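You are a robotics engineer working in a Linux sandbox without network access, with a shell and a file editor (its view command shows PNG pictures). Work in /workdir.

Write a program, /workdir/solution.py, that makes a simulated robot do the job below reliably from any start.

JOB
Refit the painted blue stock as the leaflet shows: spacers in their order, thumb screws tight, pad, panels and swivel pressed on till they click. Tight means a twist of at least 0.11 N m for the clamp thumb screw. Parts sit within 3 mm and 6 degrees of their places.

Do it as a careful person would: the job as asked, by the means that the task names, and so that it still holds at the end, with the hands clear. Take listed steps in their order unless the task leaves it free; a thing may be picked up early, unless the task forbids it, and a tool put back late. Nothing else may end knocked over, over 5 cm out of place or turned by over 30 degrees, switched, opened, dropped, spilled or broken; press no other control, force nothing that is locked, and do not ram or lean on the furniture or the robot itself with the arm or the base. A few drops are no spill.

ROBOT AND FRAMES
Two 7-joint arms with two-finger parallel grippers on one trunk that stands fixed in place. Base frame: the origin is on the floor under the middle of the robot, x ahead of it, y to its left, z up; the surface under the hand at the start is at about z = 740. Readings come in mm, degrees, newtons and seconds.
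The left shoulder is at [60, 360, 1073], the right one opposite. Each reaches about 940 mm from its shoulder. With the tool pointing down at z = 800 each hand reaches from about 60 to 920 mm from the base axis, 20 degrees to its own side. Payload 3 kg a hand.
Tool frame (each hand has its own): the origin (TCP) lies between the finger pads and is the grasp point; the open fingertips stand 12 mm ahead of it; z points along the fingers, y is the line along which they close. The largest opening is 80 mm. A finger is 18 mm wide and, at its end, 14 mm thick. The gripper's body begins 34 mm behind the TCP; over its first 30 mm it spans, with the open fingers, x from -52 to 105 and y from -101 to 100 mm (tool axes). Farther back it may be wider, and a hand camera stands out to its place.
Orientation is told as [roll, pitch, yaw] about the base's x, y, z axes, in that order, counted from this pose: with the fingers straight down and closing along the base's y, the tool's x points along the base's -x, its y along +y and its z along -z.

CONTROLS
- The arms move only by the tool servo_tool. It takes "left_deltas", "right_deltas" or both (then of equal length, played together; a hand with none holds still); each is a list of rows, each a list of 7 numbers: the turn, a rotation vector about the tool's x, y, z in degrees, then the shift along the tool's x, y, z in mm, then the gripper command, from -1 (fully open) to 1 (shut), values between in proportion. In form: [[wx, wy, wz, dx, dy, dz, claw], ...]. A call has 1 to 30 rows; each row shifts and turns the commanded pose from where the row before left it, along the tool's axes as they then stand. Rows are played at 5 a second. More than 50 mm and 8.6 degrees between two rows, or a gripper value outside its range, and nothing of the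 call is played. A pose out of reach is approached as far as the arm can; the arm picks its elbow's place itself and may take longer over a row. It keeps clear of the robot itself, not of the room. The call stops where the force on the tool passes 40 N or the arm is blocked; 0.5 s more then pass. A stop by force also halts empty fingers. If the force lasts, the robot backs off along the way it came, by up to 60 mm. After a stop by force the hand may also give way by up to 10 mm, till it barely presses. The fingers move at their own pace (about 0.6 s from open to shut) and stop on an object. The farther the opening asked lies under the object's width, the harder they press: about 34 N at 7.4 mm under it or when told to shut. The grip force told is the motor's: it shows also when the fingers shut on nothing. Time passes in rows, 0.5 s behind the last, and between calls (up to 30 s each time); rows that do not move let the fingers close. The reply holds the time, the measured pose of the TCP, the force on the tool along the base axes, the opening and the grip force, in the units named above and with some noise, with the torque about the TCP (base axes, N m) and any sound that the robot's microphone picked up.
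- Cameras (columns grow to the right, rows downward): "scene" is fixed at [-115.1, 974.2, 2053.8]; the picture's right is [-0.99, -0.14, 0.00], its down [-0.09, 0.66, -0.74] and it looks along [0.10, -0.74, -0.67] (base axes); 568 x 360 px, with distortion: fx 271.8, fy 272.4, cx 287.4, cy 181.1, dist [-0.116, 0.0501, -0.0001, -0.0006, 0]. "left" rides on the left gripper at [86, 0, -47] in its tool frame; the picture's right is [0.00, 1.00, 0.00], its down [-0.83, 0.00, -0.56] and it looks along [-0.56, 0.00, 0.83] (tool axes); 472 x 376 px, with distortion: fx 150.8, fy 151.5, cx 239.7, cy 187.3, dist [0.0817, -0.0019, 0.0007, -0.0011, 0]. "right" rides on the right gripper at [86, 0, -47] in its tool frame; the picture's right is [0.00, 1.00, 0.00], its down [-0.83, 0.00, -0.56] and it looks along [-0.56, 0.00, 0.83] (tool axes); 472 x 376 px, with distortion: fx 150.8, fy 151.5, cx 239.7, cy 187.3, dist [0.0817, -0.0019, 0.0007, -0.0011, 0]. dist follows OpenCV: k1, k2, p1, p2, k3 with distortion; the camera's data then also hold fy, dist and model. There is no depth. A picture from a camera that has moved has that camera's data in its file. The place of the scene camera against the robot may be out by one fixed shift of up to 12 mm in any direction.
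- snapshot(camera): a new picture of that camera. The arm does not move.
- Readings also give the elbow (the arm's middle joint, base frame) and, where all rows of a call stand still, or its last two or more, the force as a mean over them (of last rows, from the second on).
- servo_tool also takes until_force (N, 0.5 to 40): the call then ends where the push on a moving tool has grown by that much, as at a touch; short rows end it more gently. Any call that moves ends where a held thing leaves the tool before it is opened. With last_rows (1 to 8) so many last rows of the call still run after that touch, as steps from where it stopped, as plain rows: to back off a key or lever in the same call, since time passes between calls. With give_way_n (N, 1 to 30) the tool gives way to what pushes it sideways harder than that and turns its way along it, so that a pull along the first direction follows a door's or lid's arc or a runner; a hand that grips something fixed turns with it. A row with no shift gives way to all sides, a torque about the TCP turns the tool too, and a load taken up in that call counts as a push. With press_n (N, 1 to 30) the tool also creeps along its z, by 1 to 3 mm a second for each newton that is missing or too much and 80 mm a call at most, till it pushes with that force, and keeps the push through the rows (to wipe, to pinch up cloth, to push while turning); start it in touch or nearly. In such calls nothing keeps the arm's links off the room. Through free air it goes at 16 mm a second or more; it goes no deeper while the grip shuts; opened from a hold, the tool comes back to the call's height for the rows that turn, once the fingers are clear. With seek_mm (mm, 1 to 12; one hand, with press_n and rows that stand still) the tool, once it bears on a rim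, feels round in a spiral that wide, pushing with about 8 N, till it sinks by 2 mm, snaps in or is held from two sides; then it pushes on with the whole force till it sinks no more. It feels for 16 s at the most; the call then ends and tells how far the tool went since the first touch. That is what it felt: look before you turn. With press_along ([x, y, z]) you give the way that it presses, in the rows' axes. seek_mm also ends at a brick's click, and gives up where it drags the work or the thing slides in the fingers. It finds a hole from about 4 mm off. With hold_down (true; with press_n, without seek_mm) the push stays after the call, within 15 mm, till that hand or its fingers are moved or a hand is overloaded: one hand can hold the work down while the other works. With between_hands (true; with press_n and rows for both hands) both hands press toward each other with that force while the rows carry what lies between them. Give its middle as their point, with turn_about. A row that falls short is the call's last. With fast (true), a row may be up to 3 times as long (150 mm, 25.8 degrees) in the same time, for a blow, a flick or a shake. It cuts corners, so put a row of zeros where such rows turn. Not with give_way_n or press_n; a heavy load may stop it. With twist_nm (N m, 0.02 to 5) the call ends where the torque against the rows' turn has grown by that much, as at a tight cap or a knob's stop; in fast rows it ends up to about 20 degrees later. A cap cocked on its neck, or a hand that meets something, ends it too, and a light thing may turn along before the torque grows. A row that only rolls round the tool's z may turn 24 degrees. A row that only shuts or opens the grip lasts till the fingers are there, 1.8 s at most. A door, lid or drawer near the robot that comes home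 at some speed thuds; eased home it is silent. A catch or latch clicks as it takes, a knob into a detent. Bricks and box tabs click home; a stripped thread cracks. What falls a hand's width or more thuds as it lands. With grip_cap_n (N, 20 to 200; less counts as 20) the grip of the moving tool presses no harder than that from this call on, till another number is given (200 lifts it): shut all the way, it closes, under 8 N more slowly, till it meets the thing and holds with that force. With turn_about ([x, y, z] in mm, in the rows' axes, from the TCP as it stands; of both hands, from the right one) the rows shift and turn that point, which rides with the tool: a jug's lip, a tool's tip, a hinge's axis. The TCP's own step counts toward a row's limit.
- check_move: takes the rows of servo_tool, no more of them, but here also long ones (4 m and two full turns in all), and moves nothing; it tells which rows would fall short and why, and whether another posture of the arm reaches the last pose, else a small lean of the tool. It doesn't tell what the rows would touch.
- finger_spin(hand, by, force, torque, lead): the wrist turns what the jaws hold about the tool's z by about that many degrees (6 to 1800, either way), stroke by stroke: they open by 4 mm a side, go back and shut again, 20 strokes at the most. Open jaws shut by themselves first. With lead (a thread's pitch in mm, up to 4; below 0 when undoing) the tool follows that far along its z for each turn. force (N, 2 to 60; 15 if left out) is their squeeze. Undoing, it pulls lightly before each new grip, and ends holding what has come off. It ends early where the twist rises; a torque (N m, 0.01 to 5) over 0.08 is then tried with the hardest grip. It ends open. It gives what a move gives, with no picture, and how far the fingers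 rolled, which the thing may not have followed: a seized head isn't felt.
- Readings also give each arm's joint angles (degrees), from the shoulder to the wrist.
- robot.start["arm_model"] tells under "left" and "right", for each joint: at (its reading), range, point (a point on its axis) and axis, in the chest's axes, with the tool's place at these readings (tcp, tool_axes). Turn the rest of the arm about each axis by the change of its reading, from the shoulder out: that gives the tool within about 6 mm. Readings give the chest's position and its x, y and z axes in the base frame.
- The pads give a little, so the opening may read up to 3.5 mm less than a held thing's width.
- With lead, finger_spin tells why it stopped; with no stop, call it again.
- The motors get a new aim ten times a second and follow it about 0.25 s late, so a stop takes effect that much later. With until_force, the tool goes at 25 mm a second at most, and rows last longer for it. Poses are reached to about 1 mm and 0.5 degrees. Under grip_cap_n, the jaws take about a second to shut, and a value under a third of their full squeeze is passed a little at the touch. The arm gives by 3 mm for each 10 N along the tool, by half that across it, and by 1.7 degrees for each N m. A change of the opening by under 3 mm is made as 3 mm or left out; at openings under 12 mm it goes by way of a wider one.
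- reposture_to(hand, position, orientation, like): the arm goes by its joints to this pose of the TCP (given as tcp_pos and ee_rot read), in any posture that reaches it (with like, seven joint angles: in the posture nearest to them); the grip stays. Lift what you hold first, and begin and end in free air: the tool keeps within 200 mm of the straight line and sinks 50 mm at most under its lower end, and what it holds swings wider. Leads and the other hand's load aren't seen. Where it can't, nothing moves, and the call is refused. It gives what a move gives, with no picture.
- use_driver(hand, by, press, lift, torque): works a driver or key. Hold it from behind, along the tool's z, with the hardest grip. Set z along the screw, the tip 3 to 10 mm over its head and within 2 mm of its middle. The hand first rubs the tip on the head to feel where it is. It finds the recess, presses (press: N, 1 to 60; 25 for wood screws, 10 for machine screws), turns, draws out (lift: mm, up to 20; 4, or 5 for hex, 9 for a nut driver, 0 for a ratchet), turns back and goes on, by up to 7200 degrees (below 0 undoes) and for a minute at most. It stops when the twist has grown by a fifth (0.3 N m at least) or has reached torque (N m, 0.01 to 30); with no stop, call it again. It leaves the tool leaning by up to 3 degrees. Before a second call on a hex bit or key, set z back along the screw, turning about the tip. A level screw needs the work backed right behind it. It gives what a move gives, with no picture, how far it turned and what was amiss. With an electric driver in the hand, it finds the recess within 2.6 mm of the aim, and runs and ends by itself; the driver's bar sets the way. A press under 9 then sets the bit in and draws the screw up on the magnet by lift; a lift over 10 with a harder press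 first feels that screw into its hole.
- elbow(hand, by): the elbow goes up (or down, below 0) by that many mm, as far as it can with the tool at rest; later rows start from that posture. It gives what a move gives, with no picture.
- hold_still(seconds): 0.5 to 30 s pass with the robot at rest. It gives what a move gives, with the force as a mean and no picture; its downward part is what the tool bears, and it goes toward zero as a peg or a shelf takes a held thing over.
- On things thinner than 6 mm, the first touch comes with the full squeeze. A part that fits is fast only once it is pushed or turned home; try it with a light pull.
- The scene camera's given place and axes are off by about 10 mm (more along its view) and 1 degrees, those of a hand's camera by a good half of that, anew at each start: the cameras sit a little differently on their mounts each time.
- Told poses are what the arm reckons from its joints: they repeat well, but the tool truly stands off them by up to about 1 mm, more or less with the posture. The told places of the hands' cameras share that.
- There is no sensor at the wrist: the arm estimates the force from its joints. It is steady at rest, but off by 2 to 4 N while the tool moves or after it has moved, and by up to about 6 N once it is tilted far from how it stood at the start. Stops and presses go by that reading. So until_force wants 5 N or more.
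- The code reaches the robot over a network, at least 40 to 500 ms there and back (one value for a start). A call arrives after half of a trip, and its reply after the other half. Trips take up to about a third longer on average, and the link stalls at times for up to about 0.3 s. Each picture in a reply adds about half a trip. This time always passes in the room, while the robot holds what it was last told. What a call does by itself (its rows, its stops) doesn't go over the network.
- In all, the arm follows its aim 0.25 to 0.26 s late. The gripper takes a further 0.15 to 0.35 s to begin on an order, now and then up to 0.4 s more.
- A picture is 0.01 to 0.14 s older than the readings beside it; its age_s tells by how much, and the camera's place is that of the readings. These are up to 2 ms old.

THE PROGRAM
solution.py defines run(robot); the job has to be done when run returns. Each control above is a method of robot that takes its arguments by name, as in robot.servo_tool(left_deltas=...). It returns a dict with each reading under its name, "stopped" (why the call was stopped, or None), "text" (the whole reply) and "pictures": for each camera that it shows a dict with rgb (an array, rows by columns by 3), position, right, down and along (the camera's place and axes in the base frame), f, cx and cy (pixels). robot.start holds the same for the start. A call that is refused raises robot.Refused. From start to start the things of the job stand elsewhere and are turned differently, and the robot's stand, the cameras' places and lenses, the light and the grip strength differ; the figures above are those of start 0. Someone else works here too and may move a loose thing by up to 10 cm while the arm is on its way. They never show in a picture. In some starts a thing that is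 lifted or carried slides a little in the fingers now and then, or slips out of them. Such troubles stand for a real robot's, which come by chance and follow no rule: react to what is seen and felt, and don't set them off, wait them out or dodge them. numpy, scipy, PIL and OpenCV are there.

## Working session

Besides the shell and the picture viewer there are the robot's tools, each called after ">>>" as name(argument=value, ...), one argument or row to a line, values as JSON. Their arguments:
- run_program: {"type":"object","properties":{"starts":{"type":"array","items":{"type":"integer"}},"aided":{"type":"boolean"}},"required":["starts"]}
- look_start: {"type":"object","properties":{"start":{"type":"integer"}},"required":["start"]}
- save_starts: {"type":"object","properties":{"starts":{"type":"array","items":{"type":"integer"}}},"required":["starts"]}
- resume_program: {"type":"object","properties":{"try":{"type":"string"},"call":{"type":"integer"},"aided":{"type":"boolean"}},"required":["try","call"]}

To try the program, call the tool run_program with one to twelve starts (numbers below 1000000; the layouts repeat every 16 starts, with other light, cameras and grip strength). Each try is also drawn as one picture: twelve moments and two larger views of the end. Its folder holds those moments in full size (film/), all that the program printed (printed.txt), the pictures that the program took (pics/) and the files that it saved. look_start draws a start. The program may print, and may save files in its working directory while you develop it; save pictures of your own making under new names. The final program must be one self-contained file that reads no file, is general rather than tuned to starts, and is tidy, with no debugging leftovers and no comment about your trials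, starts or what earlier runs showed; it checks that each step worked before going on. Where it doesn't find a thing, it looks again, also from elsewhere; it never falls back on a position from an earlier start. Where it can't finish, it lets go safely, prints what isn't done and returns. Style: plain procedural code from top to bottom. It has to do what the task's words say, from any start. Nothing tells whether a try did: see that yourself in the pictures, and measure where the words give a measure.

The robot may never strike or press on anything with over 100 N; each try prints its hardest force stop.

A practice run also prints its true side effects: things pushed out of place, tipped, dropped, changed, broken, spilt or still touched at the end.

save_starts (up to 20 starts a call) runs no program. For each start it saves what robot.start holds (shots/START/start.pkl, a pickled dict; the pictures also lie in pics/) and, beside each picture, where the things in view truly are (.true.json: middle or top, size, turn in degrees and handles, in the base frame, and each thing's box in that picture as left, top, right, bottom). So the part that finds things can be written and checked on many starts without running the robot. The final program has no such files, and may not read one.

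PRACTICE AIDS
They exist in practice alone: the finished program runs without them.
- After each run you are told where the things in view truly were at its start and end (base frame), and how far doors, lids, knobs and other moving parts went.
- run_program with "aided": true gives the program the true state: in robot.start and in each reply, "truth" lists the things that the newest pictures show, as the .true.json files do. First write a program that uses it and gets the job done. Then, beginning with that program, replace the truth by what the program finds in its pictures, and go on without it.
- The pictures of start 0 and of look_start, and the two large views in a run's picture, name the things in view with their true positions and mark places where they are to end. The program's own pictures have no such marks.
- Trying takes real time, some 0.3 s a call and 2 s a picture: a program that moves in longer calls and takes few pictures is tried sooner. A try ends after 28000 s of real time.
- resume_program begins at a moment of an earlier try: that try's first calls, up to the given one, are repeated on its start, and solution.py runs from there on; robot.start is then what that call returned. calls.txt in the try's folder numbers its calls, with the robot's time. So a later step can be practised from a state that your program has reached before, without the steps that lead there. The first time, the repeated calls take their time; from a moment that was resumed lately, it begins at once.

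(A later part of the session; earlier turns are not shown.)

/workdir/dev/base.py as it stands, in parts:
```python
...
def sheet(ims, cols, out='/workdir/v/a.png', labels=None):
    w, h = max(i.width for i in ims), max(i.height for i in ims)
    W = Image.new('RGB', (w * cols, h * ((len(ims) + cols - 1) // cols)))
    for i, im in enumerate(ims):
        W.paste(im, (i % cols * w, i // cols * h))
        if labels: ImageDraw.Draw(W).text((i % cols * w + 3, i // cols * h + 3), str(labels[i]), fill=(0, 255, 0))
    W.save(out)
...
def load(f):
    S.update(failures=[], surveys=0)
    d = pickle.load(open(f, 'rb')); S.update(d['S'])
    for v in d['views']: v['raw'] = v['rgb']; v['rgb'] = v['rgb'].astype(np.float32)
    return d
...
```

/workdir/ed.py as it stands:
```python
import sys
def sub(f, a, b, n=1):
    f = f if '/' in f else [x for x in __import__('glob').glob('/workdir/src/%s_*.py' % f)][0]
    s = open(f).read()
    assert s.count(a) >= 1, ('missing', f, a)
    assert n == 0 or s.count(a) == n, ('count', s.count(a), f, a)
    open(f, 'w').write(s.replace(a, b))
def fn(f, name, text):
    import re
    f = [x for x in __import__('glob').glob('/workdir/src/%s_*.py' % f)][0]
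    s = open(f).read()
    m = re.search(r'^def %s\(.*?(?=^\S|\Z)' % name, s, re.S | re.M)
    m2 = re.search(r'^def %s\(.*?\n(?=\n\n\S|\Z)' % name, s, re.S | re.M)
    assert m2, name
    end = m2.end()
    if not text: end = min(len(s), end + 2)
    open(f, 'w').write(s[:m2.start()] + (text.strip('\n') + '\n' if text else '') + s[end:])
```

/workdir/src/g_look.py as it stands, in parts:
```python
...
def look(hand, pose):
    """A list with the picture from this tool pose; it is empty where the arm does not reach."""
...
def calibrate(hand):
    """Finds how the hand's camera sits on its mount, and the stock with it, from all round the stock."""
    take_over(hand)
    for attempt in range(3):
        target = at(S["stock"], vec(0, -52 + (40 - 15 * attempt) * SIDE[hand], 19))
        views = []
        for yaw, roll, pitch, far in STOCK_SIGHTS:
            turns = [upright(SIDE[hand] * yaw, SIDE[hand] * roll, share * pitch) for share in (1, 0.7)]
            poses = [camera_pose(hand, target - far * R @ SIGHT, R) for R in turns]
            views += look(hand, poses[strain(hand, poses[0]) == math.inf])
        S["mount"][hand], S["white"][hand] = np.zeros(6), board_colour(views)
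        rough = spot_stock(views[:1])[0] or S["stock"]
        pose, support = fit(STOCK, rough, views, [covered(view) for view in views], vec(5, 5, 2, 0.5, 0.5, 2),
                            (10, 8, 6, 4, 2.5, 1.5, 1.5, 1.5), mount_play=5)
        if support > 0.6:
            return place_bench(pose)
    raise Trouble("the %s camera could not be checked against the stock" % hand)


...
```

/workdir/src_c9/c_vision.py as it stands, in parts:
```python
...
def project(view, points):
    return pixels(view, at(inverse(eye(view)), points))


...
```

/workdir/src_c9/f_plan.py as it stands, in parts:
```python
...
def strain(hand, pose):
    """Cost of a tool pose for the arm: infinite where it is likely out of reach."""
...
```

>>> run_program(
  starts=[38,41,40,44,45,46,47],
  aided=true,
)

```text
start 38: the program ran to its end; ended at 41 s after 44 calls; force stops 0; side effects: none; picture: runs/060_start38/film.png
truly, at the start (base frame, mm): white butt spacer middle [635.0, -214.0, 771.0], turned 0.0 degrees; grey butt spacer middle [635.0, -109.0, 771.0], turned 0.0 degrees; orange butt spacer middle [635.0, -162.0, 771.0], turned 0.0 degrees; blue cheek rest middle [465.0, 4.0, 771.0], turned -140.0 degrees; black recoil pad middle [635.0, -268.0, 771.0], turned 0.0 degrees; clamp thumb screw middle [613.0, 410.0, 765.0], turned 114.0 degrees; clamp thumb screw middle [459.0, 283.0, 765.0], turned -36.0 degrees; carbon side panel middle [740.0, 430.0, 755.0], turned -118.0 degrees; rubber grip panel middle [412.0, 458.0, 750.0], turned 168.0 degrees; push button swivel middle [469.0, 395.0, 784.0], turned 0.0 degrees; blue butt stock middle [626.0, 193.0, 785.0], turned -90.0 degrees; beige work board middle [580.0, 120.0, 764.0], turned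 -90.0 degrees
truly, at the end (base frame, mm): white butt spacer middle [635.0, -214.0, 771.0], turned 0.0 degrees; grey butt spacer middle [635.0, -109.0, 771.0], turned 0.0 degrees; orange butt spacer middle [635.0, -162.0, 771.0], turned 0.0 degrees; blue cheek rest middle [465.0, 4.0, 771.0], turned -140.0 degrees; black recoil pad middle [635.0, -268.0, 771.0], turned 0.0 degrees; clamp thumb screw middle [613.0, 410.0, 765.0], turned 114.0 degrees; clamp thumb screw middle [459.0, 283.0, 765.0], turned -36.0 degrees; carbon side panel middle [740.0, 430.0, 755.0], turned -118.0 degrees; rubber grip panel middle [412.0, 458.0, 750.0], turned 168.0 degrees; push button swivel middle [469.0, 395.0, 784.0], turned 0.0 degrees; blue butt stock middle [626.0, 193.0, 785.0], turned -90.0 degrees; beige work board middle [580.0, 120.0, 764.0], turned -90.0 degrees; stock leaflet middle [938.0, 144.0, 873.0], turned -104.0 degrees; brass rod guide middle [715.0, 645.0, 767.0], turned -90.0 degrees; patch tin middle [715.0, 740.0, 767.0], turned -90.0 degrees
trying again: list indices must be integers or slices, not numpy.bool
trying again: list indices must be integers or slices, not numpy.bool
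trying again: list indices must be integers or slices, not numpy.bool
not done: white spacer, grey spacer, orange spacer, recoil pad, cheek rest, first thumb screw, second thumb screw, rubber panel, carbon panel, swivel

start 41: the program ran to its end; ended at 1207 s after 896 calls; force stops 0; side effects: none; picture: runs/060_start41/film.png
truly, at the start (base frame, mm): white butt spacer middle [685.0, -364.0, 771.0], turned 0.0 degrees; grey butt spacer middle [685.0, -259.0, 771.0], turned 0.0 degrees; orange butt spacer middle [685.0, -312.0, 771.0], turned 0.0 degrees; blue cheek rest middle [503.0, -279.0, 771.0], turned -100.0 degrees; black recoil pad middle [685.0, -418.0, 771.0], turned 0.0 degrees; clamp thumb screw middle [647.0, 413.0, 753.0], turned -7.0 degrees; clamp thumb screw middle [470.0, 35.0, 754.0], turned 132.0 degrees; carbon side panel middle [780.0, 280.0, 755.0], turned 31.0 degrees; rubber grip panel middle [482.0, 393.0, 757.0], turned -21.0 degrees; push button swivel middle [519.0, 245.0, 784.0], turned 0.0 degrees; blue butt stock middle [676.0, 42.0, 785.0], turned -90.0 degrees; beige work board middle [630.0, -30.0, 764.0], turned -90.0 degrees
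truly, at the end (base frame, mm): white butt spacer middle [678.0, -127.0, 784.0], turned 0.0 degrees; grey butt spacer middle [679.0, -135.0, 784.0], turned 0.0 degrees; orange butt spacer middle [679.0, -143.0, 784.0], turned 0.0 degrees; blue cheek rest middle [477.0, -35.0, 789.0], turned -91.0 degrees; black recoil pad middle [679.0, -160.0, 785.0], turned 0.0 degrees; clamp thumb screw middle [647.0, 413.0, 753.0], turned -7.0 degrees; clamp thumb screw middle [551.0, 95.0, 762.0], turned 92.0 degrees; carbon side panel middle [781.0, 280.0, 755.0], turned 32.0 degrees; push button swivel middle [520.0, 246.0, 784.0], turned 0.0 degrees; blue butt stock middle [677.0, 45.0, 785.0], turned -90.0 degrees; beige work board middle [630.0, -29.0, 764.0], turned -90.0 degrees; stock leaflet middle [963.0, -43.0, 873.0], turned -95.0 degrees
trying again: the second thumb screw is not where it was
trying again: the cheek rest has slipped
trying again: the cheek rest was not gripped well
trying again: the cheek rest was not gripped well
trying again: the cheek rest was not gripped well
trying again: the cheek rest was not gripped well
trying again: the cheek rest was not gripped well
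not done: cheek rest, first thumb screw, second thumb screw, rubber panel, carbon panel, swivel

start 40: the program ran to its end; ended at 1506 s after 985 calls; force stops 0; side effects: none; picture: runs/060_start40/film.png
truly, at the start (base frame, mm): white butt spacer middle [535.0, -214.0, 771.0], turned 0.0 degrees; grey butt spacer middle [535.0, -109.0, 771.0], turned 0.0 degrees; orange butt spacer middle [535.0, -162.0, 771.0], turned 0.0 degrees; blue cheek rest middle [367.0, -49.0, 771.0], turned 85.0 degrees; black recoil pad middle [535.0, -268.0, 771.0], turned 0.0 degrees; clamp thumb screw middle [371.0, 358.0, 765.0], turned -6.0 degrees; clamp thumb screw middle [336.0, 214.0, 765.0], turned -55.0 degrees; carbon side panel middle [537.0, 502.0, 764.0], turned -140.0 degrees; rubber grip panel middle [321.0, 278.0, 756.0], turned 91.0 degrees; push button swivel middle [369.0, 395.0, 784.0], turned 0.0 degrees; blue butt stock middle [526.0, 192.0, 785.0], turned -90.0 degrees; beige work board middle [480.0, 120.0, 764.0], turned -90.0 degrees; stock leaflet middle [805.0, 179.0, 873.0], turned -101.0 degrees; wooden rod handle middle [760.0, 595.0, 811.0], turned -90.0 degrees; brass rod guide middle [615.0, 645.0, 767.0], turned -90.0 degrees
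truly, at the end (base frame, mm): white butt spacer middle [526.0, 22.0, 784.0], turned -1.0 degrees; grey butt spacer middle [526.0, 14.0, 784.0], turned -1.0 degrees; orange butt spacer middle [526.0, 6.0, 784.0], turned -1.0 degrees; blue cheek rest middle [488.0, 120.0, 785.0], turned -91.0 degrees; black recoil pad middle [525.0, -11.0, 785.0], turned -1.0 degrees; clamp thumb screw middle [499.0, 81.0, 808.0], turned -162.0 degrees; clamp thumb screw middle [501.0, 159.0, 808.0], turned -132.0 degrees; carbon side panel middle [550.0, 146.0, 805.0], turned 89.0 degrees; rubber grip panel middle [553.0, 292.0, 806.0], turned 89.0 degrees; push button swivel middle [557.0, 49.0, 815.0], turned -91.0 degrees; blue butt stock middle [527.0, 194.0, 785.0], turned -91.0 degrees; beige work board middle [480.0, 121.0, 764.0], turned -90.0 degrees; stock leaflet middle [805.0, 179.0, 873.0], turned -101.0 degrees
done

start 44: the program ran to its end; ended at 1650 s after 1040 calls; force stops 0; side effects: none; picture: runs/060_start44/film.png
truly, at the start (base frame, mm): white butt spacer middle [635.0, -264.0, 771.0], turned 0.0 degrees; grey butt spacer middle [635.0, -159.0, 771.0], turned 0.0 degrees; orange butt spacer middle [635.0, -212.0, 771.0], turned 0.0 degrees; blue cheek rest middle [470.0, -28.0, 771.0], turned 66.0 degrees; black recoil pad middle [635.0, -318.0, 771.0], turned 0.0 degrees; clamp thumb screw middle [535.0, 350.0, 766.0], turned -147.0 degrees; clamp thumb screw middle [508.0, 257.0, 766.0], turned -112.0 degrees; carbon side panel middle [744.0, 431.0, 755.0], turned 129.0 degrees; rubber grip panel middle [632.0, 403.0, 762.0], turned 132.0 degrees; push button swivel middle [469.0, 345.0, 784.0], turned 0.0 degrees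; blue butt stock middle [626.0, 143.0, 785.0], turned -90.0 degrees; beige work board middle [580.0, 70.0, 764.0], turned -90.0 degrees; stock leaflet middle [911.0, 48.0, 873.0], turned -93.0 degrees
truly, at the end (base frame, mm): white butt spacer middle [627.0, -28.0, 784.0], turned 0.0 degrees; grey butt spacer middle [627.0, -36.0, 784.0], turned 0.0 degrees; orange butt spacer middle [627.0, -44.0, 784.0], turned 0.0 degrees; blue cheek rest middle [588.0, 70.0, 785.0], turned -90.0 degrees; black recoil pad middle [627.0, -61.0, 785.0], turned -1.0 degrees; clamp thumb screw middle [600.0, 31.0, 808.0], turned 168.0 degrees; clamp thumb screw middle [601.0, 109.0, 808.0], turned -102.0 degrees; carbon side panel middle [651.0, 96.0, 805.0], turned 90.0 degrees; rubber grip panel middle [652.0, 242.0, 806.0], turned 90.0 degrees; push button swivel middle [658.0, 0.0, 815.0], turned -92.0 degrees; blue butt stock middle [627.0, 144.0, 785.0], turned -91.0 degrees; beige work board middle [580.0, 71.0, 764.0], turned -90.0 degrees; stock leaflet middle [911.0, 48.0, 873.0], turned -93.0 degrees
trying again: the second thumb screw has slipped
done

start 45: the program ran to its end; ended at 1507 s after 932 calls; force stops 1, the hardest at 40 N; side effects: none; picture: runs/060_start45/film.png
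truly, at the start (base frame, mm): white butt spacer middle [635.0, -264.0, 771.0], turned 0.0 degrees; grey butt spacer middle [635.0, -159.0, 771.0], turned 0.0 degrees; orange butt spacer middle [635.0, -212.0, 771.0], turned 0.0 degrees; blue cheek rest middle [469.0, -338.0, 771.0], turned 114.0 degrees; black recoil pad middle [635.0, -318.0, 771.0], turned 0.0 degrees; clamp thumb screw middle [616.0, 449.0, 765.0], turned -62.0 degrees; clamp thumb screw middle [517.0, 158.0, 765.0], turned 10.0 degrees; carbon side panel middle [729.0, 435.0, 756.0], turned -177.0 degrees; rubber grip panel middle [482.0, 258.0, 762.0], turned 125.0 degrees; push button swivel middle [469.0, 345.0, 784.0], turned 0.0 degrees; blue butt stock middle [626.0, 143.0, 785.0], turned -90.0 degrees; beige work board middle [580.0, 70.0, 764.0], turned -90.0 degrees
truly, at the end (base frame, mm): white butt spacer middle [626.0, -28.0, 784.0], turned -1.0 degrees; grey butt spacer middle [626.0, -36.0, 784.0], turned -1.0 degrees; orange butt spacer middle [626.0, -44.0, 784.0], turned -1.0 degrees; blue cheek rest middle [587.0, 70.0, 785.0], turned -91.0 degrees; black recoil pad middle [625.0, -61.0, 785.0], turned -1.0 degrees; clamp thumb screw middle [601.0, 109.0, 808.0], turned 132.0 degrees; clamp thumb screw middle [599.0, 31.0, 808.0], turned -163.0 degrees; carbon side panel middle [651.0, 96.0, 805.0], turned 89.0 degrees; rubber grip panel middle [654.0, 242.0, 806.0], turned 89.0 degrees; push button swivel middle [657.0, -1.0, 815.0], turned -94.0 degrees; blue butt stock middle [628.0, 144.0, 785.0], turned -91.0 degrees; beige work board middle [580.0, 71.0, 764.0], turned -90.0 degrees; stock leaflet middle [918.0, 30.0, 873.0], turned -88.0 degrees
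done

start 46: the program ran to its end; ended at 1529 s after 972 calls; force stops 0; side effects: none; picture: runs/060_start46/film.png
truly, at the start (base frame, mm): white butt spacer middle [585.0, -364.0, 771.0], turned 0.0 degrees; grey butt spacer middle [585.0, -259.0, 771.0], turned 0.0 degrees; orange butt spacer middle [585.0, -312.0, 771.0], turned 0.0 degrees; blue cheek rest middle [419.0, 22.0, 771.0], turned 163.0 degrees; black recoil pad middle [585.0, -418.0, 771.0], turned 0.0 degrees; clamp thumb screw middle [531.0, 268.0, 765.0], turned 119.0 degrees; clamp thumb screw middle [690.0, 341.0, 765.0], turned -45.0 degrees; carbon side panel middle [630.0, 320.0, 764.0], turned -90.0 degrees; rubber grip panel middle [496.0, 356.0, 762.0], turned 88.0 degrees; push button swivel middle [419.0, 245.0, 784.0], turned 0.0 degrees; blue butt stock middle [576.0, 43.0, 785.0], turned -90.0 degrees; beige work board middle [530.0, -30.0, 764.0], turned -90.0 degrees; stock leaflet middle [842.0, -49.0, 873.0], turned -89.0 degrees; wooden rod handle middle [810.0, 445.0, 811.0], turned -90.0 degrees
truly, at the end (base frame, mm): white butt spacer middle [575.0, -128.0, 784.0], turned -1.0 degrees; grey butt spacer middle [575.0, -136.0, 784.0], turned -1.0 degrees; orange butt spacer middle [575.0, -144.0, 784.0], turned -1.0 degrees; blue cheek rest middle [538.0, -29.0, 785.0], turned -91.0 degrees; black recoil pad middle [575.0, -161.0, 785.0], turned -1.0 degrees; clamp thumb screw middle [551.0, 9.0, 808.0], turned 138.0 degrees; clamp thumb screw middle [549.0, -69.0, 808.0], turned 136.0 degrees; carbon side panel middle [601.0, -4.0, 805.0], turned -91.0 degrees; rubber grip panel middle [604.0, 142.0, 806.0], turned 89.0 degrees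; push button swivel middle [607.0, -100.0, 815.0], turned -92.0 degrees; blue butt stock middle [578.0, 44.0, 785.0], turned -91.0 degrees; beige work board middle [530.0, -28.0, 764.0], turned -90.0 degrees; stock leaflet middle [842.0, -49.0, 873.0], turned -89.0 degrees
done

start 47: the program ran to its end; ended at 1365 s after 956 calls; force stops 0; side effects: none; picture: runs/060_start47/film.png
truly, at the start (base frame, mm): white butt spacer middle [635.0, -314.0, 771.0], turned 0.0 degrees; grey butt spacer middle [635.0, -209.0, 771.0], turned 0.0 degrees; orange butt spacer middle [635.0, -262.0, 771.0], turned 0.0 degrees; blue cheek rest middle [480.0, 9.0, 771.0], turned 118.0 degrees; black recoil pad middle [635.0, -368.0, 771.0], turned 0.0 degrees; clamp thumb screw middle [592.0, 301.0, 766.0], turned -168.0 degrees; clamp thumb screw middle [504.0, 348.0, 766.0], turned -15.0 degrees; carbon side panel middle [746.0, 376.0, 755.0], turned 41.0 degrees; rubber grip panel middle [484.0, 162.0, 762.0], turned 160.0 degrees; push button swivel middle [469.0, 295.0, 784.0], turned 0.0 degrees; blue butt stock middle [626.0, 93.0, 785.0], turned -90.0 degrees; beige work board middle [580.0, 20.0, 764.0], turned -90.0 degrees; stock leaflet middle [908.0, 17.0, 873.0], turned -84.0 degrees
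truly, at the end (base frame, mm): white butt spacer middle [624.0, -78.0, 784.0], turned -1.0 degrees; grey butt spacer middle [624.0, -86.0, 784.0], turned -1.0 degrees; orange butt spacer middle [623.0, -95.0, 784.0], turned -1.0 degrees; blue cheek rest middle [587.0, 20.0, 785.0], turned -92.0 degrees; black recoil pad middle [623.0, -112.0, 785.0], turned -1.0 degrees; clamp thumb screw middle [600.0, 58.0, 808.0], turned 165.0 degrees; clamp thumb screw middle [598.0, -20.0, 808.0], turned -164.0 degrees; carbon side panel middle [649.0, 45.0, 805.0], turned 89.0 degrees; rubber grip panel middle [653.0, 191.0, 806.0], turned 88.0 degrees; push button swivel middle [655.0, -51.0, 815.0], turned -92.0 degrees; blue butt stock middle [627.0, 93.0, 785.0], turned -91.0 degrees; beige work board middle [580.0, 21.0, 764.0], turned -90.0 degrees; stock leaflet middle [908.0, 17.0, 873.0], turned -84.0 degrees
done
```

```bash
cd /workdir; python3 - <<'E'
from ed import *
sub('g','''            views += look(hand, poses[strain(hand, poses[0]) == math.inf])
''','''            views += look(hand, poses[0] if strain(hand, poses[0]) < math.inf else poses[1])
''')
E
python3 dg.py 060 2>&1 | cut -c1-420; awk '/PART cheek/,0' runs/060_start41/log.txt | cut -c1-210 | head -90
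```

```text
060_start38 ['  43    40 END real 20'] 
      whi 235.5/0, gre 122.5/0, ora 167.5/0, rec 256.5/0, che 123.7/40, fir 141.3/0, sec 203.5/0, rub 238.0/-12, car 284.5/-28, swi 346.4/0
060_start40 [' 984  1505 END real 962'] whit@112[Ch] grey@216[h] oran@286[h] reco@352[h] chee@492[h] firs@570[hhhhhh] seco@675[Ch] rubb@783[h] carb@849[hhh] swiv@927[h]
      whi 1.0/0, gre 1.0/0, ora 1.0/0, rec 0.5/0, che 0.4/0, fir 0.3/0, sec 0.3/0, rub 0.3/0, car 0.5/0, swi 1.2/0
060_start41 [' 895  1206 END real 655'] whit@133[CCh] grey@261[h] oran@328[h] reco@401[h] chee@539[S !the cheek rest has slipped [refit, bring, bring_cheek_rest, slide_in, level, touch_down, tra] chee@577[ !the cheek rest was not gripped well [refit, bring, bring_cheek_rest, fetch, pick]] chee@637[ !the cheek rest was not gripped well [refit, bring, bring_cheek_rest, fetch, pick]] chee@699[ !the cheek rest was not gr
      whi 1.0/0, gre 1.0/0, ora 1.0/0, rec 0.5/0, che 162.7/-1, fir 100.3/0, sec 163.5/0, rub 251.6/-21, car 282.5/32, swi 345.4/0
060_start44 ['1039  1649 END real 1005'] whit@88[Ch] grey@192[h] oran@266[h] reco@332[hhhhh] chee@505[h] firs@588[Ch] seco@696[CS !the second thumb screw has slipped [refit, bring, drop_in, fetch, rearrange, carry, f,] seco@728[Chhhh] rubb@847[h] carb@908[h] swiv@979[h]
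      whi 1.2/1, gre 1.3/1, ora 1.5/1, rec 1.8/0, che 0.4/1, fir 0.3/0, sec 0.7/0, rub 0.7/1, car 0.5/1, swi 1.2/-1
060_start45 [' 931  1506 END real 875'] whit@90[Ch] grey@197[h] oran@268[h] reco@335[h] chee@475[h] firs@550[hhh] seco@644[hhhhh] rubb@737[h] carb@798[hS] swiv@869[h]
      whi 1.0/0, gre 1.0/0, ora 1.0/0, rec 1.2/0, che 2.4/0, fir 0.7/0, sec 1.3/0, rub 0.3/0, car 0.5/0, swi 1.2/-3
060_start46 [' 971  1528 END real 1002'] whit@122[h] grey@189[h] oran@259[h] reco@323[h] chee@465[h] firs@554[Ch] seco@661[hhh] rubb@751[hhhh] carb@826[h] swiv@887[hhhhhh]
      whi 1.8/0, gre 1.7/0, ora 1.5/0, rec 1.2/0, che 1.4/0, fir 0.7/0, sec 1.3/0, rub 0.3/0, car 0.5/0, swi 1.2/-1
060_start47 [' 955  1365 END real 806'] whit@89[h] grey@157[h] oran@224[h] reco@293[h] chee@436[Chhhhh] firs@565[h] seco@641[Ch] rubb@753[hh] carb@819[h] swiv@887[hhhh]
      whi 1.8/0, gre 1.7/0, ora 2.5/0, rec 2.2/0, che 1.4/-1, fir 0.7/0, sec 1.3/0, rub 0.3/-1, car 1.5/0, swi 1.8/-1
 539   753 PART cheek rest real 454
 551   766    stock [  1.6   3.9 784.6] yaw 0.1 err [-0.1  1.1 -0.4] yaw 0.0
 563   778    fit cheek rest score 0.61 at [-139.7  -78.   770.8] yaw -0.0 tilt 0.2 | err [-0.2  1.5 -0.1] true yaw -90.0 tilt 0 pics [91]
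 564   778   pick right cheek rest cost 7.0 lean [-0.  -0.1] yaw 90 at [0.8 0.  4. ] cant 0
 573   793     shut on 30.7 miss [-0.5 -0.6 -0.3] F [-0.9  2.  -0.2] J [9.9, 36.8, 22.7, 119.0, -28.4, 29.2, -36.3]
 574   795    picked w 30.7
 575   795       STOP stopped in row 3 (right hand): the held thing left the tool; the commanded pose is now the measured one
 575   797 TROUBLE <run_path>.Trouble: the cheek rest has slipped ['f', 'refit', 'bring', 'bring_cheek_rest', 'slide_in', 'level', 'touch_down', 'travel', 'check_grip']
 577   799 PART cheek rest real 477
 589   810    stock [  1.7   3.6 785.1] yaw 0.1 err [0.1 0.9 0.1] yaw 0.0
 601   822    fit cheek rest score -0.00 at [-143.4  -49.8  767.6] yaw 0.5 tilt 1.9 | err [ 64.2  29.  -22.2] true yaw -90.0 tilt 122 pics [98]
 601   822    fit cheek rest score 0.19 at [-172.   -78.1  773.5] yaw 179.8 tilt 13.2 | err [-12.6   0.7  -9.9] true yaw -90.0 tilt 122 pics [98]
 601   822    fit cheek rest score 0.19 at [-172.   -78.1  773.5] yaw 179.8 tilt 13.2 | err [-12.6   0.7  -9.9] true yaw -90.0 tilt 122 pics [98]
 613   836    fit cheek rest score 0.16 at [-173.3  -77.7  779.9] yaw -179.8 tilt 1.4 | err [-14.5   0.9  -9.6] true yaw -90.0 tilt 122 pics [101]
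 613   836    fit cheek rest score 0.16 at [-173.3  -77.7  779.9] yaw -179.8 tilt 1.3 | err [-14.5   0.9  -9.6] true yaw -90.0 tilt 122 pics [101]
 613   836    fit cheek rest score 0.16 at [-173.3  -77.7  779.9] yaw -179.8 tilt 1.3 | err [-14.5   0.9  -9.6] true yaw -90.0 tilt 122 pics [101]
 625   849    fit cheek rest score 0.22 at [-176.   -77.6  773.8] yaw -0.1 tilt 34.3 | err [ 27.3   1.1 -29. ] true yaw -90.0 tilt 122 pics [104]
 625   849    fit cheek rest score 0.24 at [-175.7  -77.5  770.7] yaw 0.2 tilt 1.4 | err [ 31.8   1.3 -17.7] true yaw -90.0 tilt 122 pics [104]
 626   849   pick right cheek rest cost 7.0 lean [ 0.6 -1.3] yaw 90 at [0.8 0.  4. ] cant 0
 634   864     shut on 41.5 miss [ 0.2 -0.1 -0. ] F [-1.4  2.1 -0.4] J [12.0, 33.4, 21.5, 125.7, -30.2, 24.2, -32.4]
 635   866 TROUBLE <run_path>.Trouble: the cheek rest was not gripped well ['f', 'refit', 'bring', 'bring_cheek_rest', 'fetch', 'f', 'pick']
 637   870 PART cheek rest real 518
 637   870   survey
 666   903    leaflet [190. -76.   0.] -4.6 score 0.62
 679   922    stock [  1.5   3.8 785.1] yaw 0.0 err [-0.1  1.   0.1] yaw 0.0
 691   936    fit cheek rest score 0.25 at [-177.2  -77.8  771.6] yaw 0.1 tilt 1.2 | err [ 31.3   0.9 -16.9] true yaw -90.0 tilt 122 pics [118]
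 691   936    fit cheek rest score 0.25 at [-177.1  -77.8  771.4] yaw 0.2 tilt 1.5 | err [ 31.4   1.  -17. ] true yaw -90.0 tilt 122 pics [118]
 692   936   pick right cheek rest cost 12.0 lean [ 0.1 -1.1] yaw 90 at [  0.8 -15.    4. ] cant 0
 696   946     shut on 41.5 miss [-0.1  0.2  0.6] F [-0.9  0.9 -0.9] J [15.5, 31.1, 17.1, 128.0, -24.2, 22.7, -37.3]
 697   948 TROUBLE <run_path>.Trouble: the cheek rest was not gripped well ['f', 'refit', 'bring', 'bring_cheek_rest', 'fetch', 'f', 'pick']
 699   952 PART cheek rest real 554
 699   952   survey
 728   984    leaflet [190. -80.   0.] -4.6 score 0.62
 741  1000    stock [  1.6   3.9 785.2] yaw 0.2 err [-0.1  1.1  0.2] yaw 0.0
 753  1013    fit cheek rest score 0.26 at [-180.8  -61.2  774.9] yaw -0.9 tilt 2.6 | err [ 29.8  17.1 -15. ] true yaw -91.0 tilt 122 pics [132]
 753  1013    fit cheek rest score 0.24 at [-179.1  -77.4  771.1] yaw -0.8 tilt 1.5 | err [ 31.4   0.9 -17.3] true yaw -91.0 tilt 122 pics [132]
 754  1013   pick right cheek rest cost 7.0 lean [1.4 2.2] yaw 89 at [0.8 0.  4. ] cant 0
 758  1024     shut on 41.8 miss [0.2 0.3 0.7] F [-2.5  1.4 -1.5] J [19.5, 32.3, 16.7, 124.1, -14.5, 26.4, -42.2]
 759  1025 TROUBLE <run_path>.Trouble: the cheek rest was not gripped well ['f', 'refit', 'bring', 'bring_cheek_rest', 'fetch', 'f', 'pick']
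 761  1029 PART cheek rest real 586
 761  1029   survey
 790  1063    leaflet [190. -80.   0.] -4.6 score 0.61
 804  1080    stock [  1.9   3.6 784.8] yaw 0.1 err [ 0.2  0.9 -0.2] yaw 0.0
 816  1092    fit cheek rest score 0.29 at [-184.8  -78.   773.5] yaw -0.5 tilt 5.3 | err [ 29.6   0.5 -17.7] true yaw -91.0 tilt 122 pics [146]
 816  1092    fit cheek rest score 0.21 at [-182.3  -76.6  770.1] yaw -0.7 tilt 2.9 | err [ 32.2   1.8 -17.7] true yaw -91.0 tilt 122 pics [146]
 817  1092   pick right cheek rest cost 11.0 lean [0.2 5.3] yaw 90 at [0.8 0.  8. ] cant 0
 821  1103     shut on 41.8 miss [0.2 0.7 0.2] F [-3.9  0.9 -1.7] J [23.9, 30.6, 11.7, 124.5, -5.5, 30.0, -50.4]
 822  1105 TROUBLE <run_path>.Trouble: the cheek rest was not gripped well ['f', 'refit', 'bring', 'bring_cheek_rest', 'fetch', 'f', 'pick']
 824  1108 PART cheek rest real 617
 824  1108   survey
 854  1145    leaflet [190. -76.   0.] -4.6 score 0.62
 868  1163    stock [  1.8   3.7 785.2] yaw 0.0 err [0.1 1.  0.2] yaw 0.0
 880  1177    fit cheek rest score 0.39 at [-188.8  -77.1  774.2] yaw -0.4 tilt 5.8 | err [ 29.6   1.5 -17.3] true yaw -90.0 tilt 122 pics [160]
 880  1177    fit cheek rest score 0.24 at [-186.8  -77.   770.9] yaw -0.2 tilt 1.0 | err [ 31.8   1.6 -17.8] true yaw -90.0 tilt 122 pics [160]
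 881  1177   pick right cheek rest cost 12.0 lean [0.  5.8] yaw 90 at [  0.8 -15.    4. ] cant 0
 889  1192     shut on 42.0 miss [-0.2  0.1 -0.6] F [-1.4  1.5 -1.4] J [13.0, 31.4, 20.5, 126.5, -15.1, 29.4, -44.9]
 890  1194 TROUBLE <run_path>.Trouble: the cheek rest was not gripped well ['f', 'refit', 'bring', 'bring_cheek_rest', 'fetch', 'f', 'pick']
 893  1202       SHORT right [-1.6  1.5  1.5] at [ 448.4 -498.5 1001.5] [-0.3, -0.2, 0.0] J [-24.2, -18.1, 4.7, 149.2, 1.7, 48.6, -20.8] F [-2.3  0.7 -2.3]
 895  1206 END real 655
 896  1206 FINAL white spacer [-0.8 -0.5 -1. ] yaw 90.0 tilt 90
 896  1206 FINAL grey spacer [ 0.2 -0.5 -1. ] yaw 90.0 tilt 90
 896  1206 FINAL orange spacer [ 0.2 -0.5 -1. ] yaw 90.0 tilt 90
 896  1206 FINAL recoil pad [ 0.2 -0.5  0. ] yaw 90.0 tilt 90
 896  1206 FINAL cheek rest [-162.7   -5.5    4. ] yaw -1.0 tilt 122
 896  1206 FINAL first thumb screw [-100.3   85.5  -46.2] yaw 182.0 tilt 66
 896  1206 FINAL second thumb screw [-100.3  163.5  -46.2] yaw 182.0 tilt 66
 896  1206 FINAL rubber panel [-219.   251.6  -50.1] yaw 69.0 tilt 21
 896  1206 FINAL carbon panel [ 79.7 282.5 -49.6] yaw 122.0 tilt 15
 896  1206 FINAL swivel [-189.3  345.4  -32.2] yaw 90.0 tilt 0
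```

View /workdir/runs/060_start41/film.png

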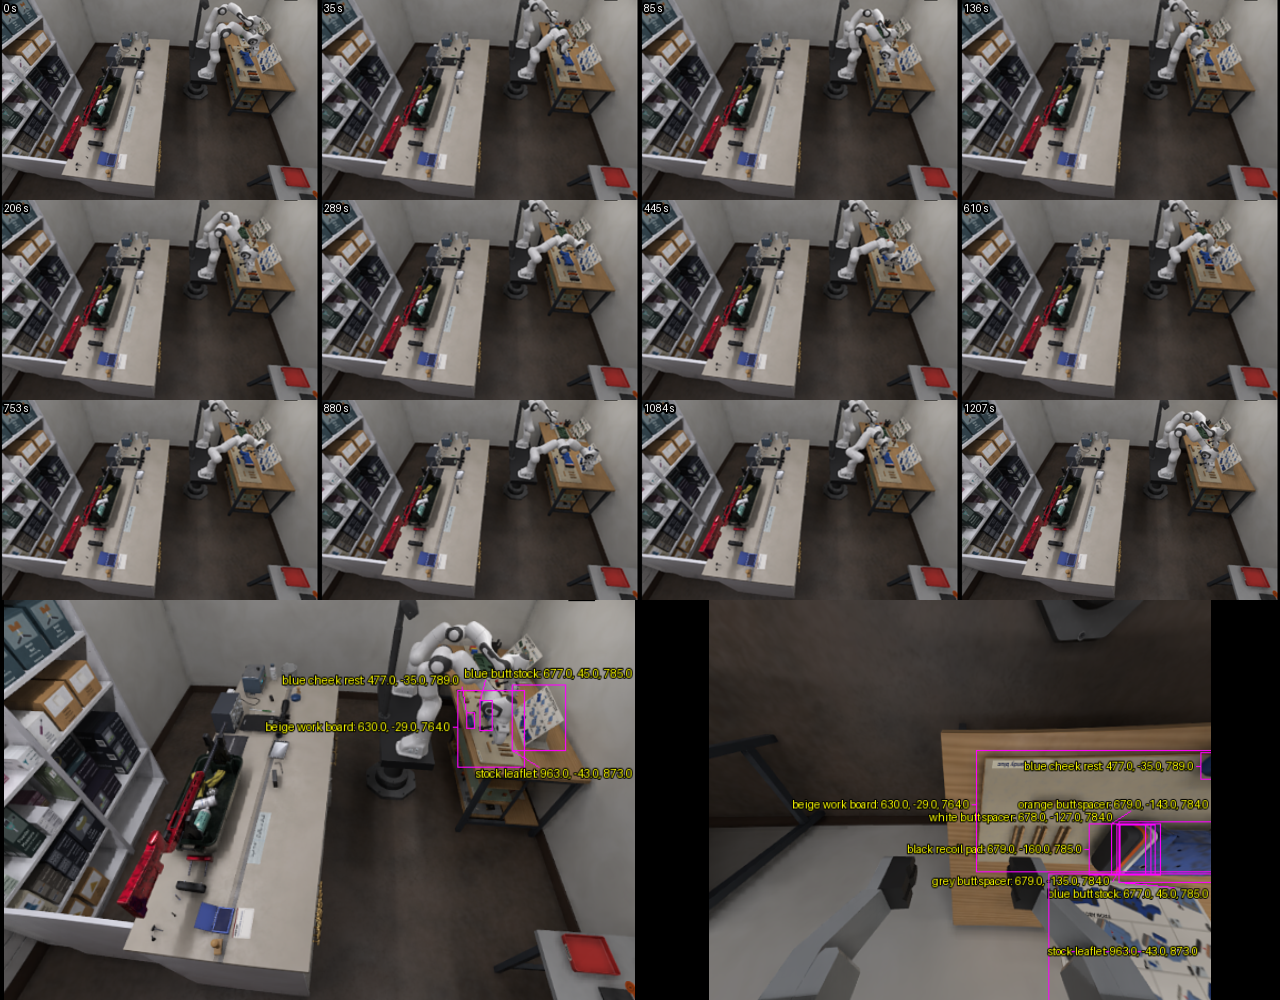

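```bash
cd /workdir; ls runs/060_start41/pics | sed -n '88,104p'; cat mont.py | head -30; cat dev/base.py
```

```text
221_right.png
231_right.json
231_right.png
236_right.json
236_right.png
240_right.json
240_right.png
244_right.json
244_right.png
249_right.json
249_right.png
253_right.json
253_right.png
256_right.json
256_right.png
289_right.json
289_right.png
import sys, pickle, numpy as np
from PIL import Image, ImageDraw
# usage: mont.py out cols scale rot180 files...
out, cols, sc, r180 = sys.argv[1], int(sys.argv[2]), float(sys.argv[3]), int(sys.argv[4])
ims=[]
for f in sys.argv[5:]:
    im = Image.fromarray(pickle.load(open(f,'rb'))['rgb']) if f.endswith('.pkl') else Image.open(f).convert('RGB')
    if r180: im=im.rotate(180)
    im=im.resize((int(im.width*sc),int(im.height*sc)),Image.BICUBIC)
    ImageDraw.Draw(im).text((3,3),f.split('/')[-1],fill=(255,255,0))
    ims.append(im)
w,h=max(i.width for i in ims),max(i.height for i in ims)
W=Image.new('RGB',(w*cols,h*((len(ims)+cols-1)//cols)))
for i,im in enumerate(ims): W.paste(im,((i%cols)*w,(i//cols)*h))
W.save(out)
import pickle, glob, sys, time
from PIL import Image, ImageDraw
for f in sorted(glob.glob('/workdir/src/[a-j]_*.py')):
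    exec(compile(open(f).read(), f, 'exec'))
np.set_printoptions(suppress=True, precision=2, linewidth=200)
RUNS = {int(d.split('start')[-1]): d for d in sorted(glob.glob('/workdir/runs/03[34]_start*'))}
def lv(f):
    p = pickle.load(open(f, 'rb'))
    return view_of(p, p['hand'], tool=p['tool'], jaws=p['w'], truth=p['truth'], raw=p['rgb'], name=f.split('/')[-1][:-4])
def lvs(s, pat): return [lv(f) for f in sorted(glob.glob(RUNS[s] + '/' + pat + '.pkl'))]
def tr(v, name):
    t = v['truth'] or []
    if isinstance(t, dict): t = t['things']
    return [x for x in t if name in x['name']]
def fresh():
    S['mount'] = {c: np.zeros(6) for c in ('left', 'right', 'scene')}; S['white'] = {c: vec(136, 125, 110) for c in ('left', 'right', 'scene')}
fresh()
def overlay(v, things, scale=3, crop=None, mask=None, g=0.7):
    im = Image.fromarray((255 * (v['raw'] / 255.) ** g).astype(np.uint8)); im = im.resize((im.width * scale, im.height * scale), Image.BICUBIC)
    d = ImageDraw.Draw(im); m = covered(v) if mask is None else mask; alluv = []
    for shape, pose in things:
        p, uv, n = contour(v, shape, pose, m)
        alluv += list(uv)
        for (u, w) in (uv + 0.5) * scale - 0.5: d.rectangle([u - .5, w - .5, u + .5, w + .5], fill=(255, 255, 0))
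    if crop:
        c = ((np.min(alluv, 0) + np.max(alluv, 0)) / 2 if alluv else vec(236, 188)) * scale
        im = im.crop((int(c[0] - crop[0] / 2), int(c[1] - crop[1] / 2), int(c[0] + crop[0] / 2), int(c[1] + crop[1] / 2)))
    return im
def sheet(ims, cols, out='/workdir/v/a.png', labels=None):
    w, h = max(i.width for i in ims), max(i.height for i in ims)
    W = Image.new('RGB', (w * cols, h * ((len(ims) + cols - 1) // cols)))
    for i, im in enumerate(ims):
        W.paste(im, (i % cols * w, i // cols * h))
        if labels: ImageDraw.Draw(W).text((i % cols * w + 3, i // cols * h + 3), str(labels[i]), fill=(0, 255, 0))
    W.save(out)
def flat(vs, o, u, w, a0, a1, b0, b1, res=0.25, grid=10, g=0.6, mode='median'):
    o, u, w = map(np.array, (o, u, w))
    a, b = np.meshgrid(np.arange(a0, a1, res), np.arange(b0, b1, res)); P = o + a[..., None] * u + b[..., None] * w
    ims = []
    for v in vs:
        uv = project(v, P).astype(np.float32)
        im = cv2.remap(v['raw'], uv, None, cv2.INTER_CUBIC).astype(float); im[sample(covered(v), uv, 1) > 0] = np.nan; ims.append(im)
    return ims
def gridim(im, a0, a1, b0, b1, res, grid=10, g=0.6):
    im = Image.fromarray((255 * (np.nan_to_num(im).clip(0, 255) / 255.) ** g).astype(np.uint8)); d = ImageDraw.Draw(im)
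    A = range(-(-a0 // grid) * grid, a1 + 1, grid)
    for b in range(-(-b0 // grid) * grid, b1 + 1, grid):
        d.text((0, (b - b0) / res - 5), str(b), fill=(255, 255, 0))
        for a in A:
            x, y = (a - a0) / res, (b - b0) / res; d.line([x - 1, y, x + 1, y], fill=(255, 0, 0)); d.line([x, y - 1, x, y + 1], fill=(255, 0, 0))
    for a in A: d.text(((a - a0) / res - 8, 0), str(a), fill=(255, 255, 0))
    return im

CAL = pickle.load(open('/workdir/dev/cal2.pkl', 'rb'))[1]
def setup(s):
    fresh()
    for h in HANDS: S['mount'][h] = CAL[s, h][0]
    S['stock'] = CAL[s, 'left'][1]
    S['bench'] = (S['stock'][0] * vec(1, 1, 0), turn(heading(S['stock'][1][:, 0]) * Z))
    for h in HANDS: S['white'][h] = board_colour(lvs(s, 'over_%s*' % h))
    S['poses'] = {n: bench(p['home'], turn(90 * Z) if n == 'swivel' else np.eye(3)) for n, p in PARTS.items() if 'home' in p}

def rundir(s): return sorted(glob.glob('/workdir/runs/*_start%s' % s))[-1]
def load(f):
    S.update(failures=[], surveys=0)
    d = pickle.load(open(f, 'rb')); S.update(d['S'])
    for v in d['views']: v['raw'] = v['rgb']; v['rgb'] = v['rgb'].astype(np.float32)
    return d
def fingers_on(im, v, scale):
    m = cv2.resize(covered(v), None, fx=scale, fy=scale, interpolation=cv2.INTER_NEAREST); e = m - cv2.erode(m, np.ones((3, 3), np.uint8))
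    a = np.array(im); a[e > 0] = (255, 0, 0); return Image.fromarray(a)
```

```bash
cd /workdir; cat > dev/v41.py <<'E'
exec(open('/workdir/dev/base.py').read())
ims=[]
for f in ('fit091','fit098','fit104'):
    d=load('/workdir/runs/060_start41/%s.pkl'%f)
    t=[x for x in d['truth'] if 'cheek' in x['name']][0]; print(t)
    for v in d['views']:
        uv=project(v,[t['centre']])[0]
        im=Image.fromarray((255*(v['raw']/255.)**0.7).astype(np.uint8)).crop((int(uv[0]-100),int(uv[1]-80),int(uv[0]+100),int(uv[1]+80))).resize((420,336),Image.BICUBIC)
        ims.append(im)
sheet(ims,3)
E
python3 dev/v41.py; grep -h -B3 -A6 "cheek rest has slipped" runs/*/log.txt | cut -c1-170 | grep -E "fit|TROUBLE|STOP" | head -40
```

```text
{'name': 'blue cheek rest', 'centre': [560.0, -37.0, 771.0], 'size': [120.0, 79.0, 38.0], 'yaw': -90.0, 'tilt': 0, 'foot_top_z': [752.0, 790.0]}
{'name': 'blue cheek rest', 'centre': [492.0, -36.0, 789.0], 'size': [120.0, 79.0, 38.0], 'yaw': -90.0, 'tilt': 122, 'foot_top_z': [746.0, 833.0]}
{'name': 'blue cheek rest', 'centre': [492.0, -36.0, 789.0], 'size': [120.0, 79.0, 38.0], 'yaw': -90.0, 'tilt': 122, 'foot_top_z': [746.0, 833.0]}
 759   911       STOP stopped in row 5 (right hand): the held thing left the tool; the commanded pose is now the measured one
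 759   912 TROUBLE <run_path>.Trouble: the cheek rest has slipped ['f', 'refit', 'bring', 'bring_cheek_rest', 'slide_in', 'level', 'touch_down', 'travel', 'check_grip']
 785   934    fit cheek rest score 0.05 at [-122.2 -408.5  779.6] yaw -148.8 tilt 10.1 | err [-0.1 19.5 -3.5] true yaw 120.0 tilt 22 pics [84]
 785   934    fit cheek rest score 0.15 at [-128.8 -421.7  772.5] yaw -149.6 tilt 14.2 | err [-6.5  6.8 -0.6] true yaw 120.0 tilt 22 pics [84]
 785   934    fit cheek rest score 0.15 at [-128.8 -421.7  772.5] yaw -149.6 tilt 14.2 | err [-6.5  6.8 -0.6] true yaw 120.0 tilt 22 pics [84]
 797   944    fit cheek rest score 0.38 at [-123.2 -429.1  769.9] yaw -150.3 tilt 22.5 | err [-0.1  0.2  0.2] true yaw 120.0 tilt 22 pics [87]
 575   795       STOP stopped in row 3 (right hand): the held thing left the tool; the commanded pose is now the measured one
 575   797 TROUBLE <run_path>.Trouble: the cheek rest has slipped ['f', 'refit', 'bring', 'bring_cheek_rest', 'slide_in', 'level', 'touch_down', 'travel', 'check_grip']
 601   822    fit cheek rest score -0.00 at [-143.4  -49.8  767.6] yaw 0.5 tilt 1.9 | err [ 64.2  29.  -22.2] true yaw -90.0 tilt 122 pics [98]
 601   822    fit cheek rest score 0.19 at [-172.   -78.1  773.5] yaw 179.8 tilt 13.2 | err [-12.6   0.7  -9.9] true yaw -90.0 tilt 122 pics [98]
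 601   822    fit cheek rest score 0.19 at [-172.   -78.1  773.5] yaw 179.8 tilt 13.2 | err [-12.6   0.7  -9.9] true yaw -90.0 tilt 122 pics [98]
 613   836    fit cheek rest score 0.16 at [-173.3  -77.7  779.9] yaw -179.8 tilt 1.4 | err [-14.5   0.9  -9.6] true yaw -90.0 tilt 122 pics [101]
```

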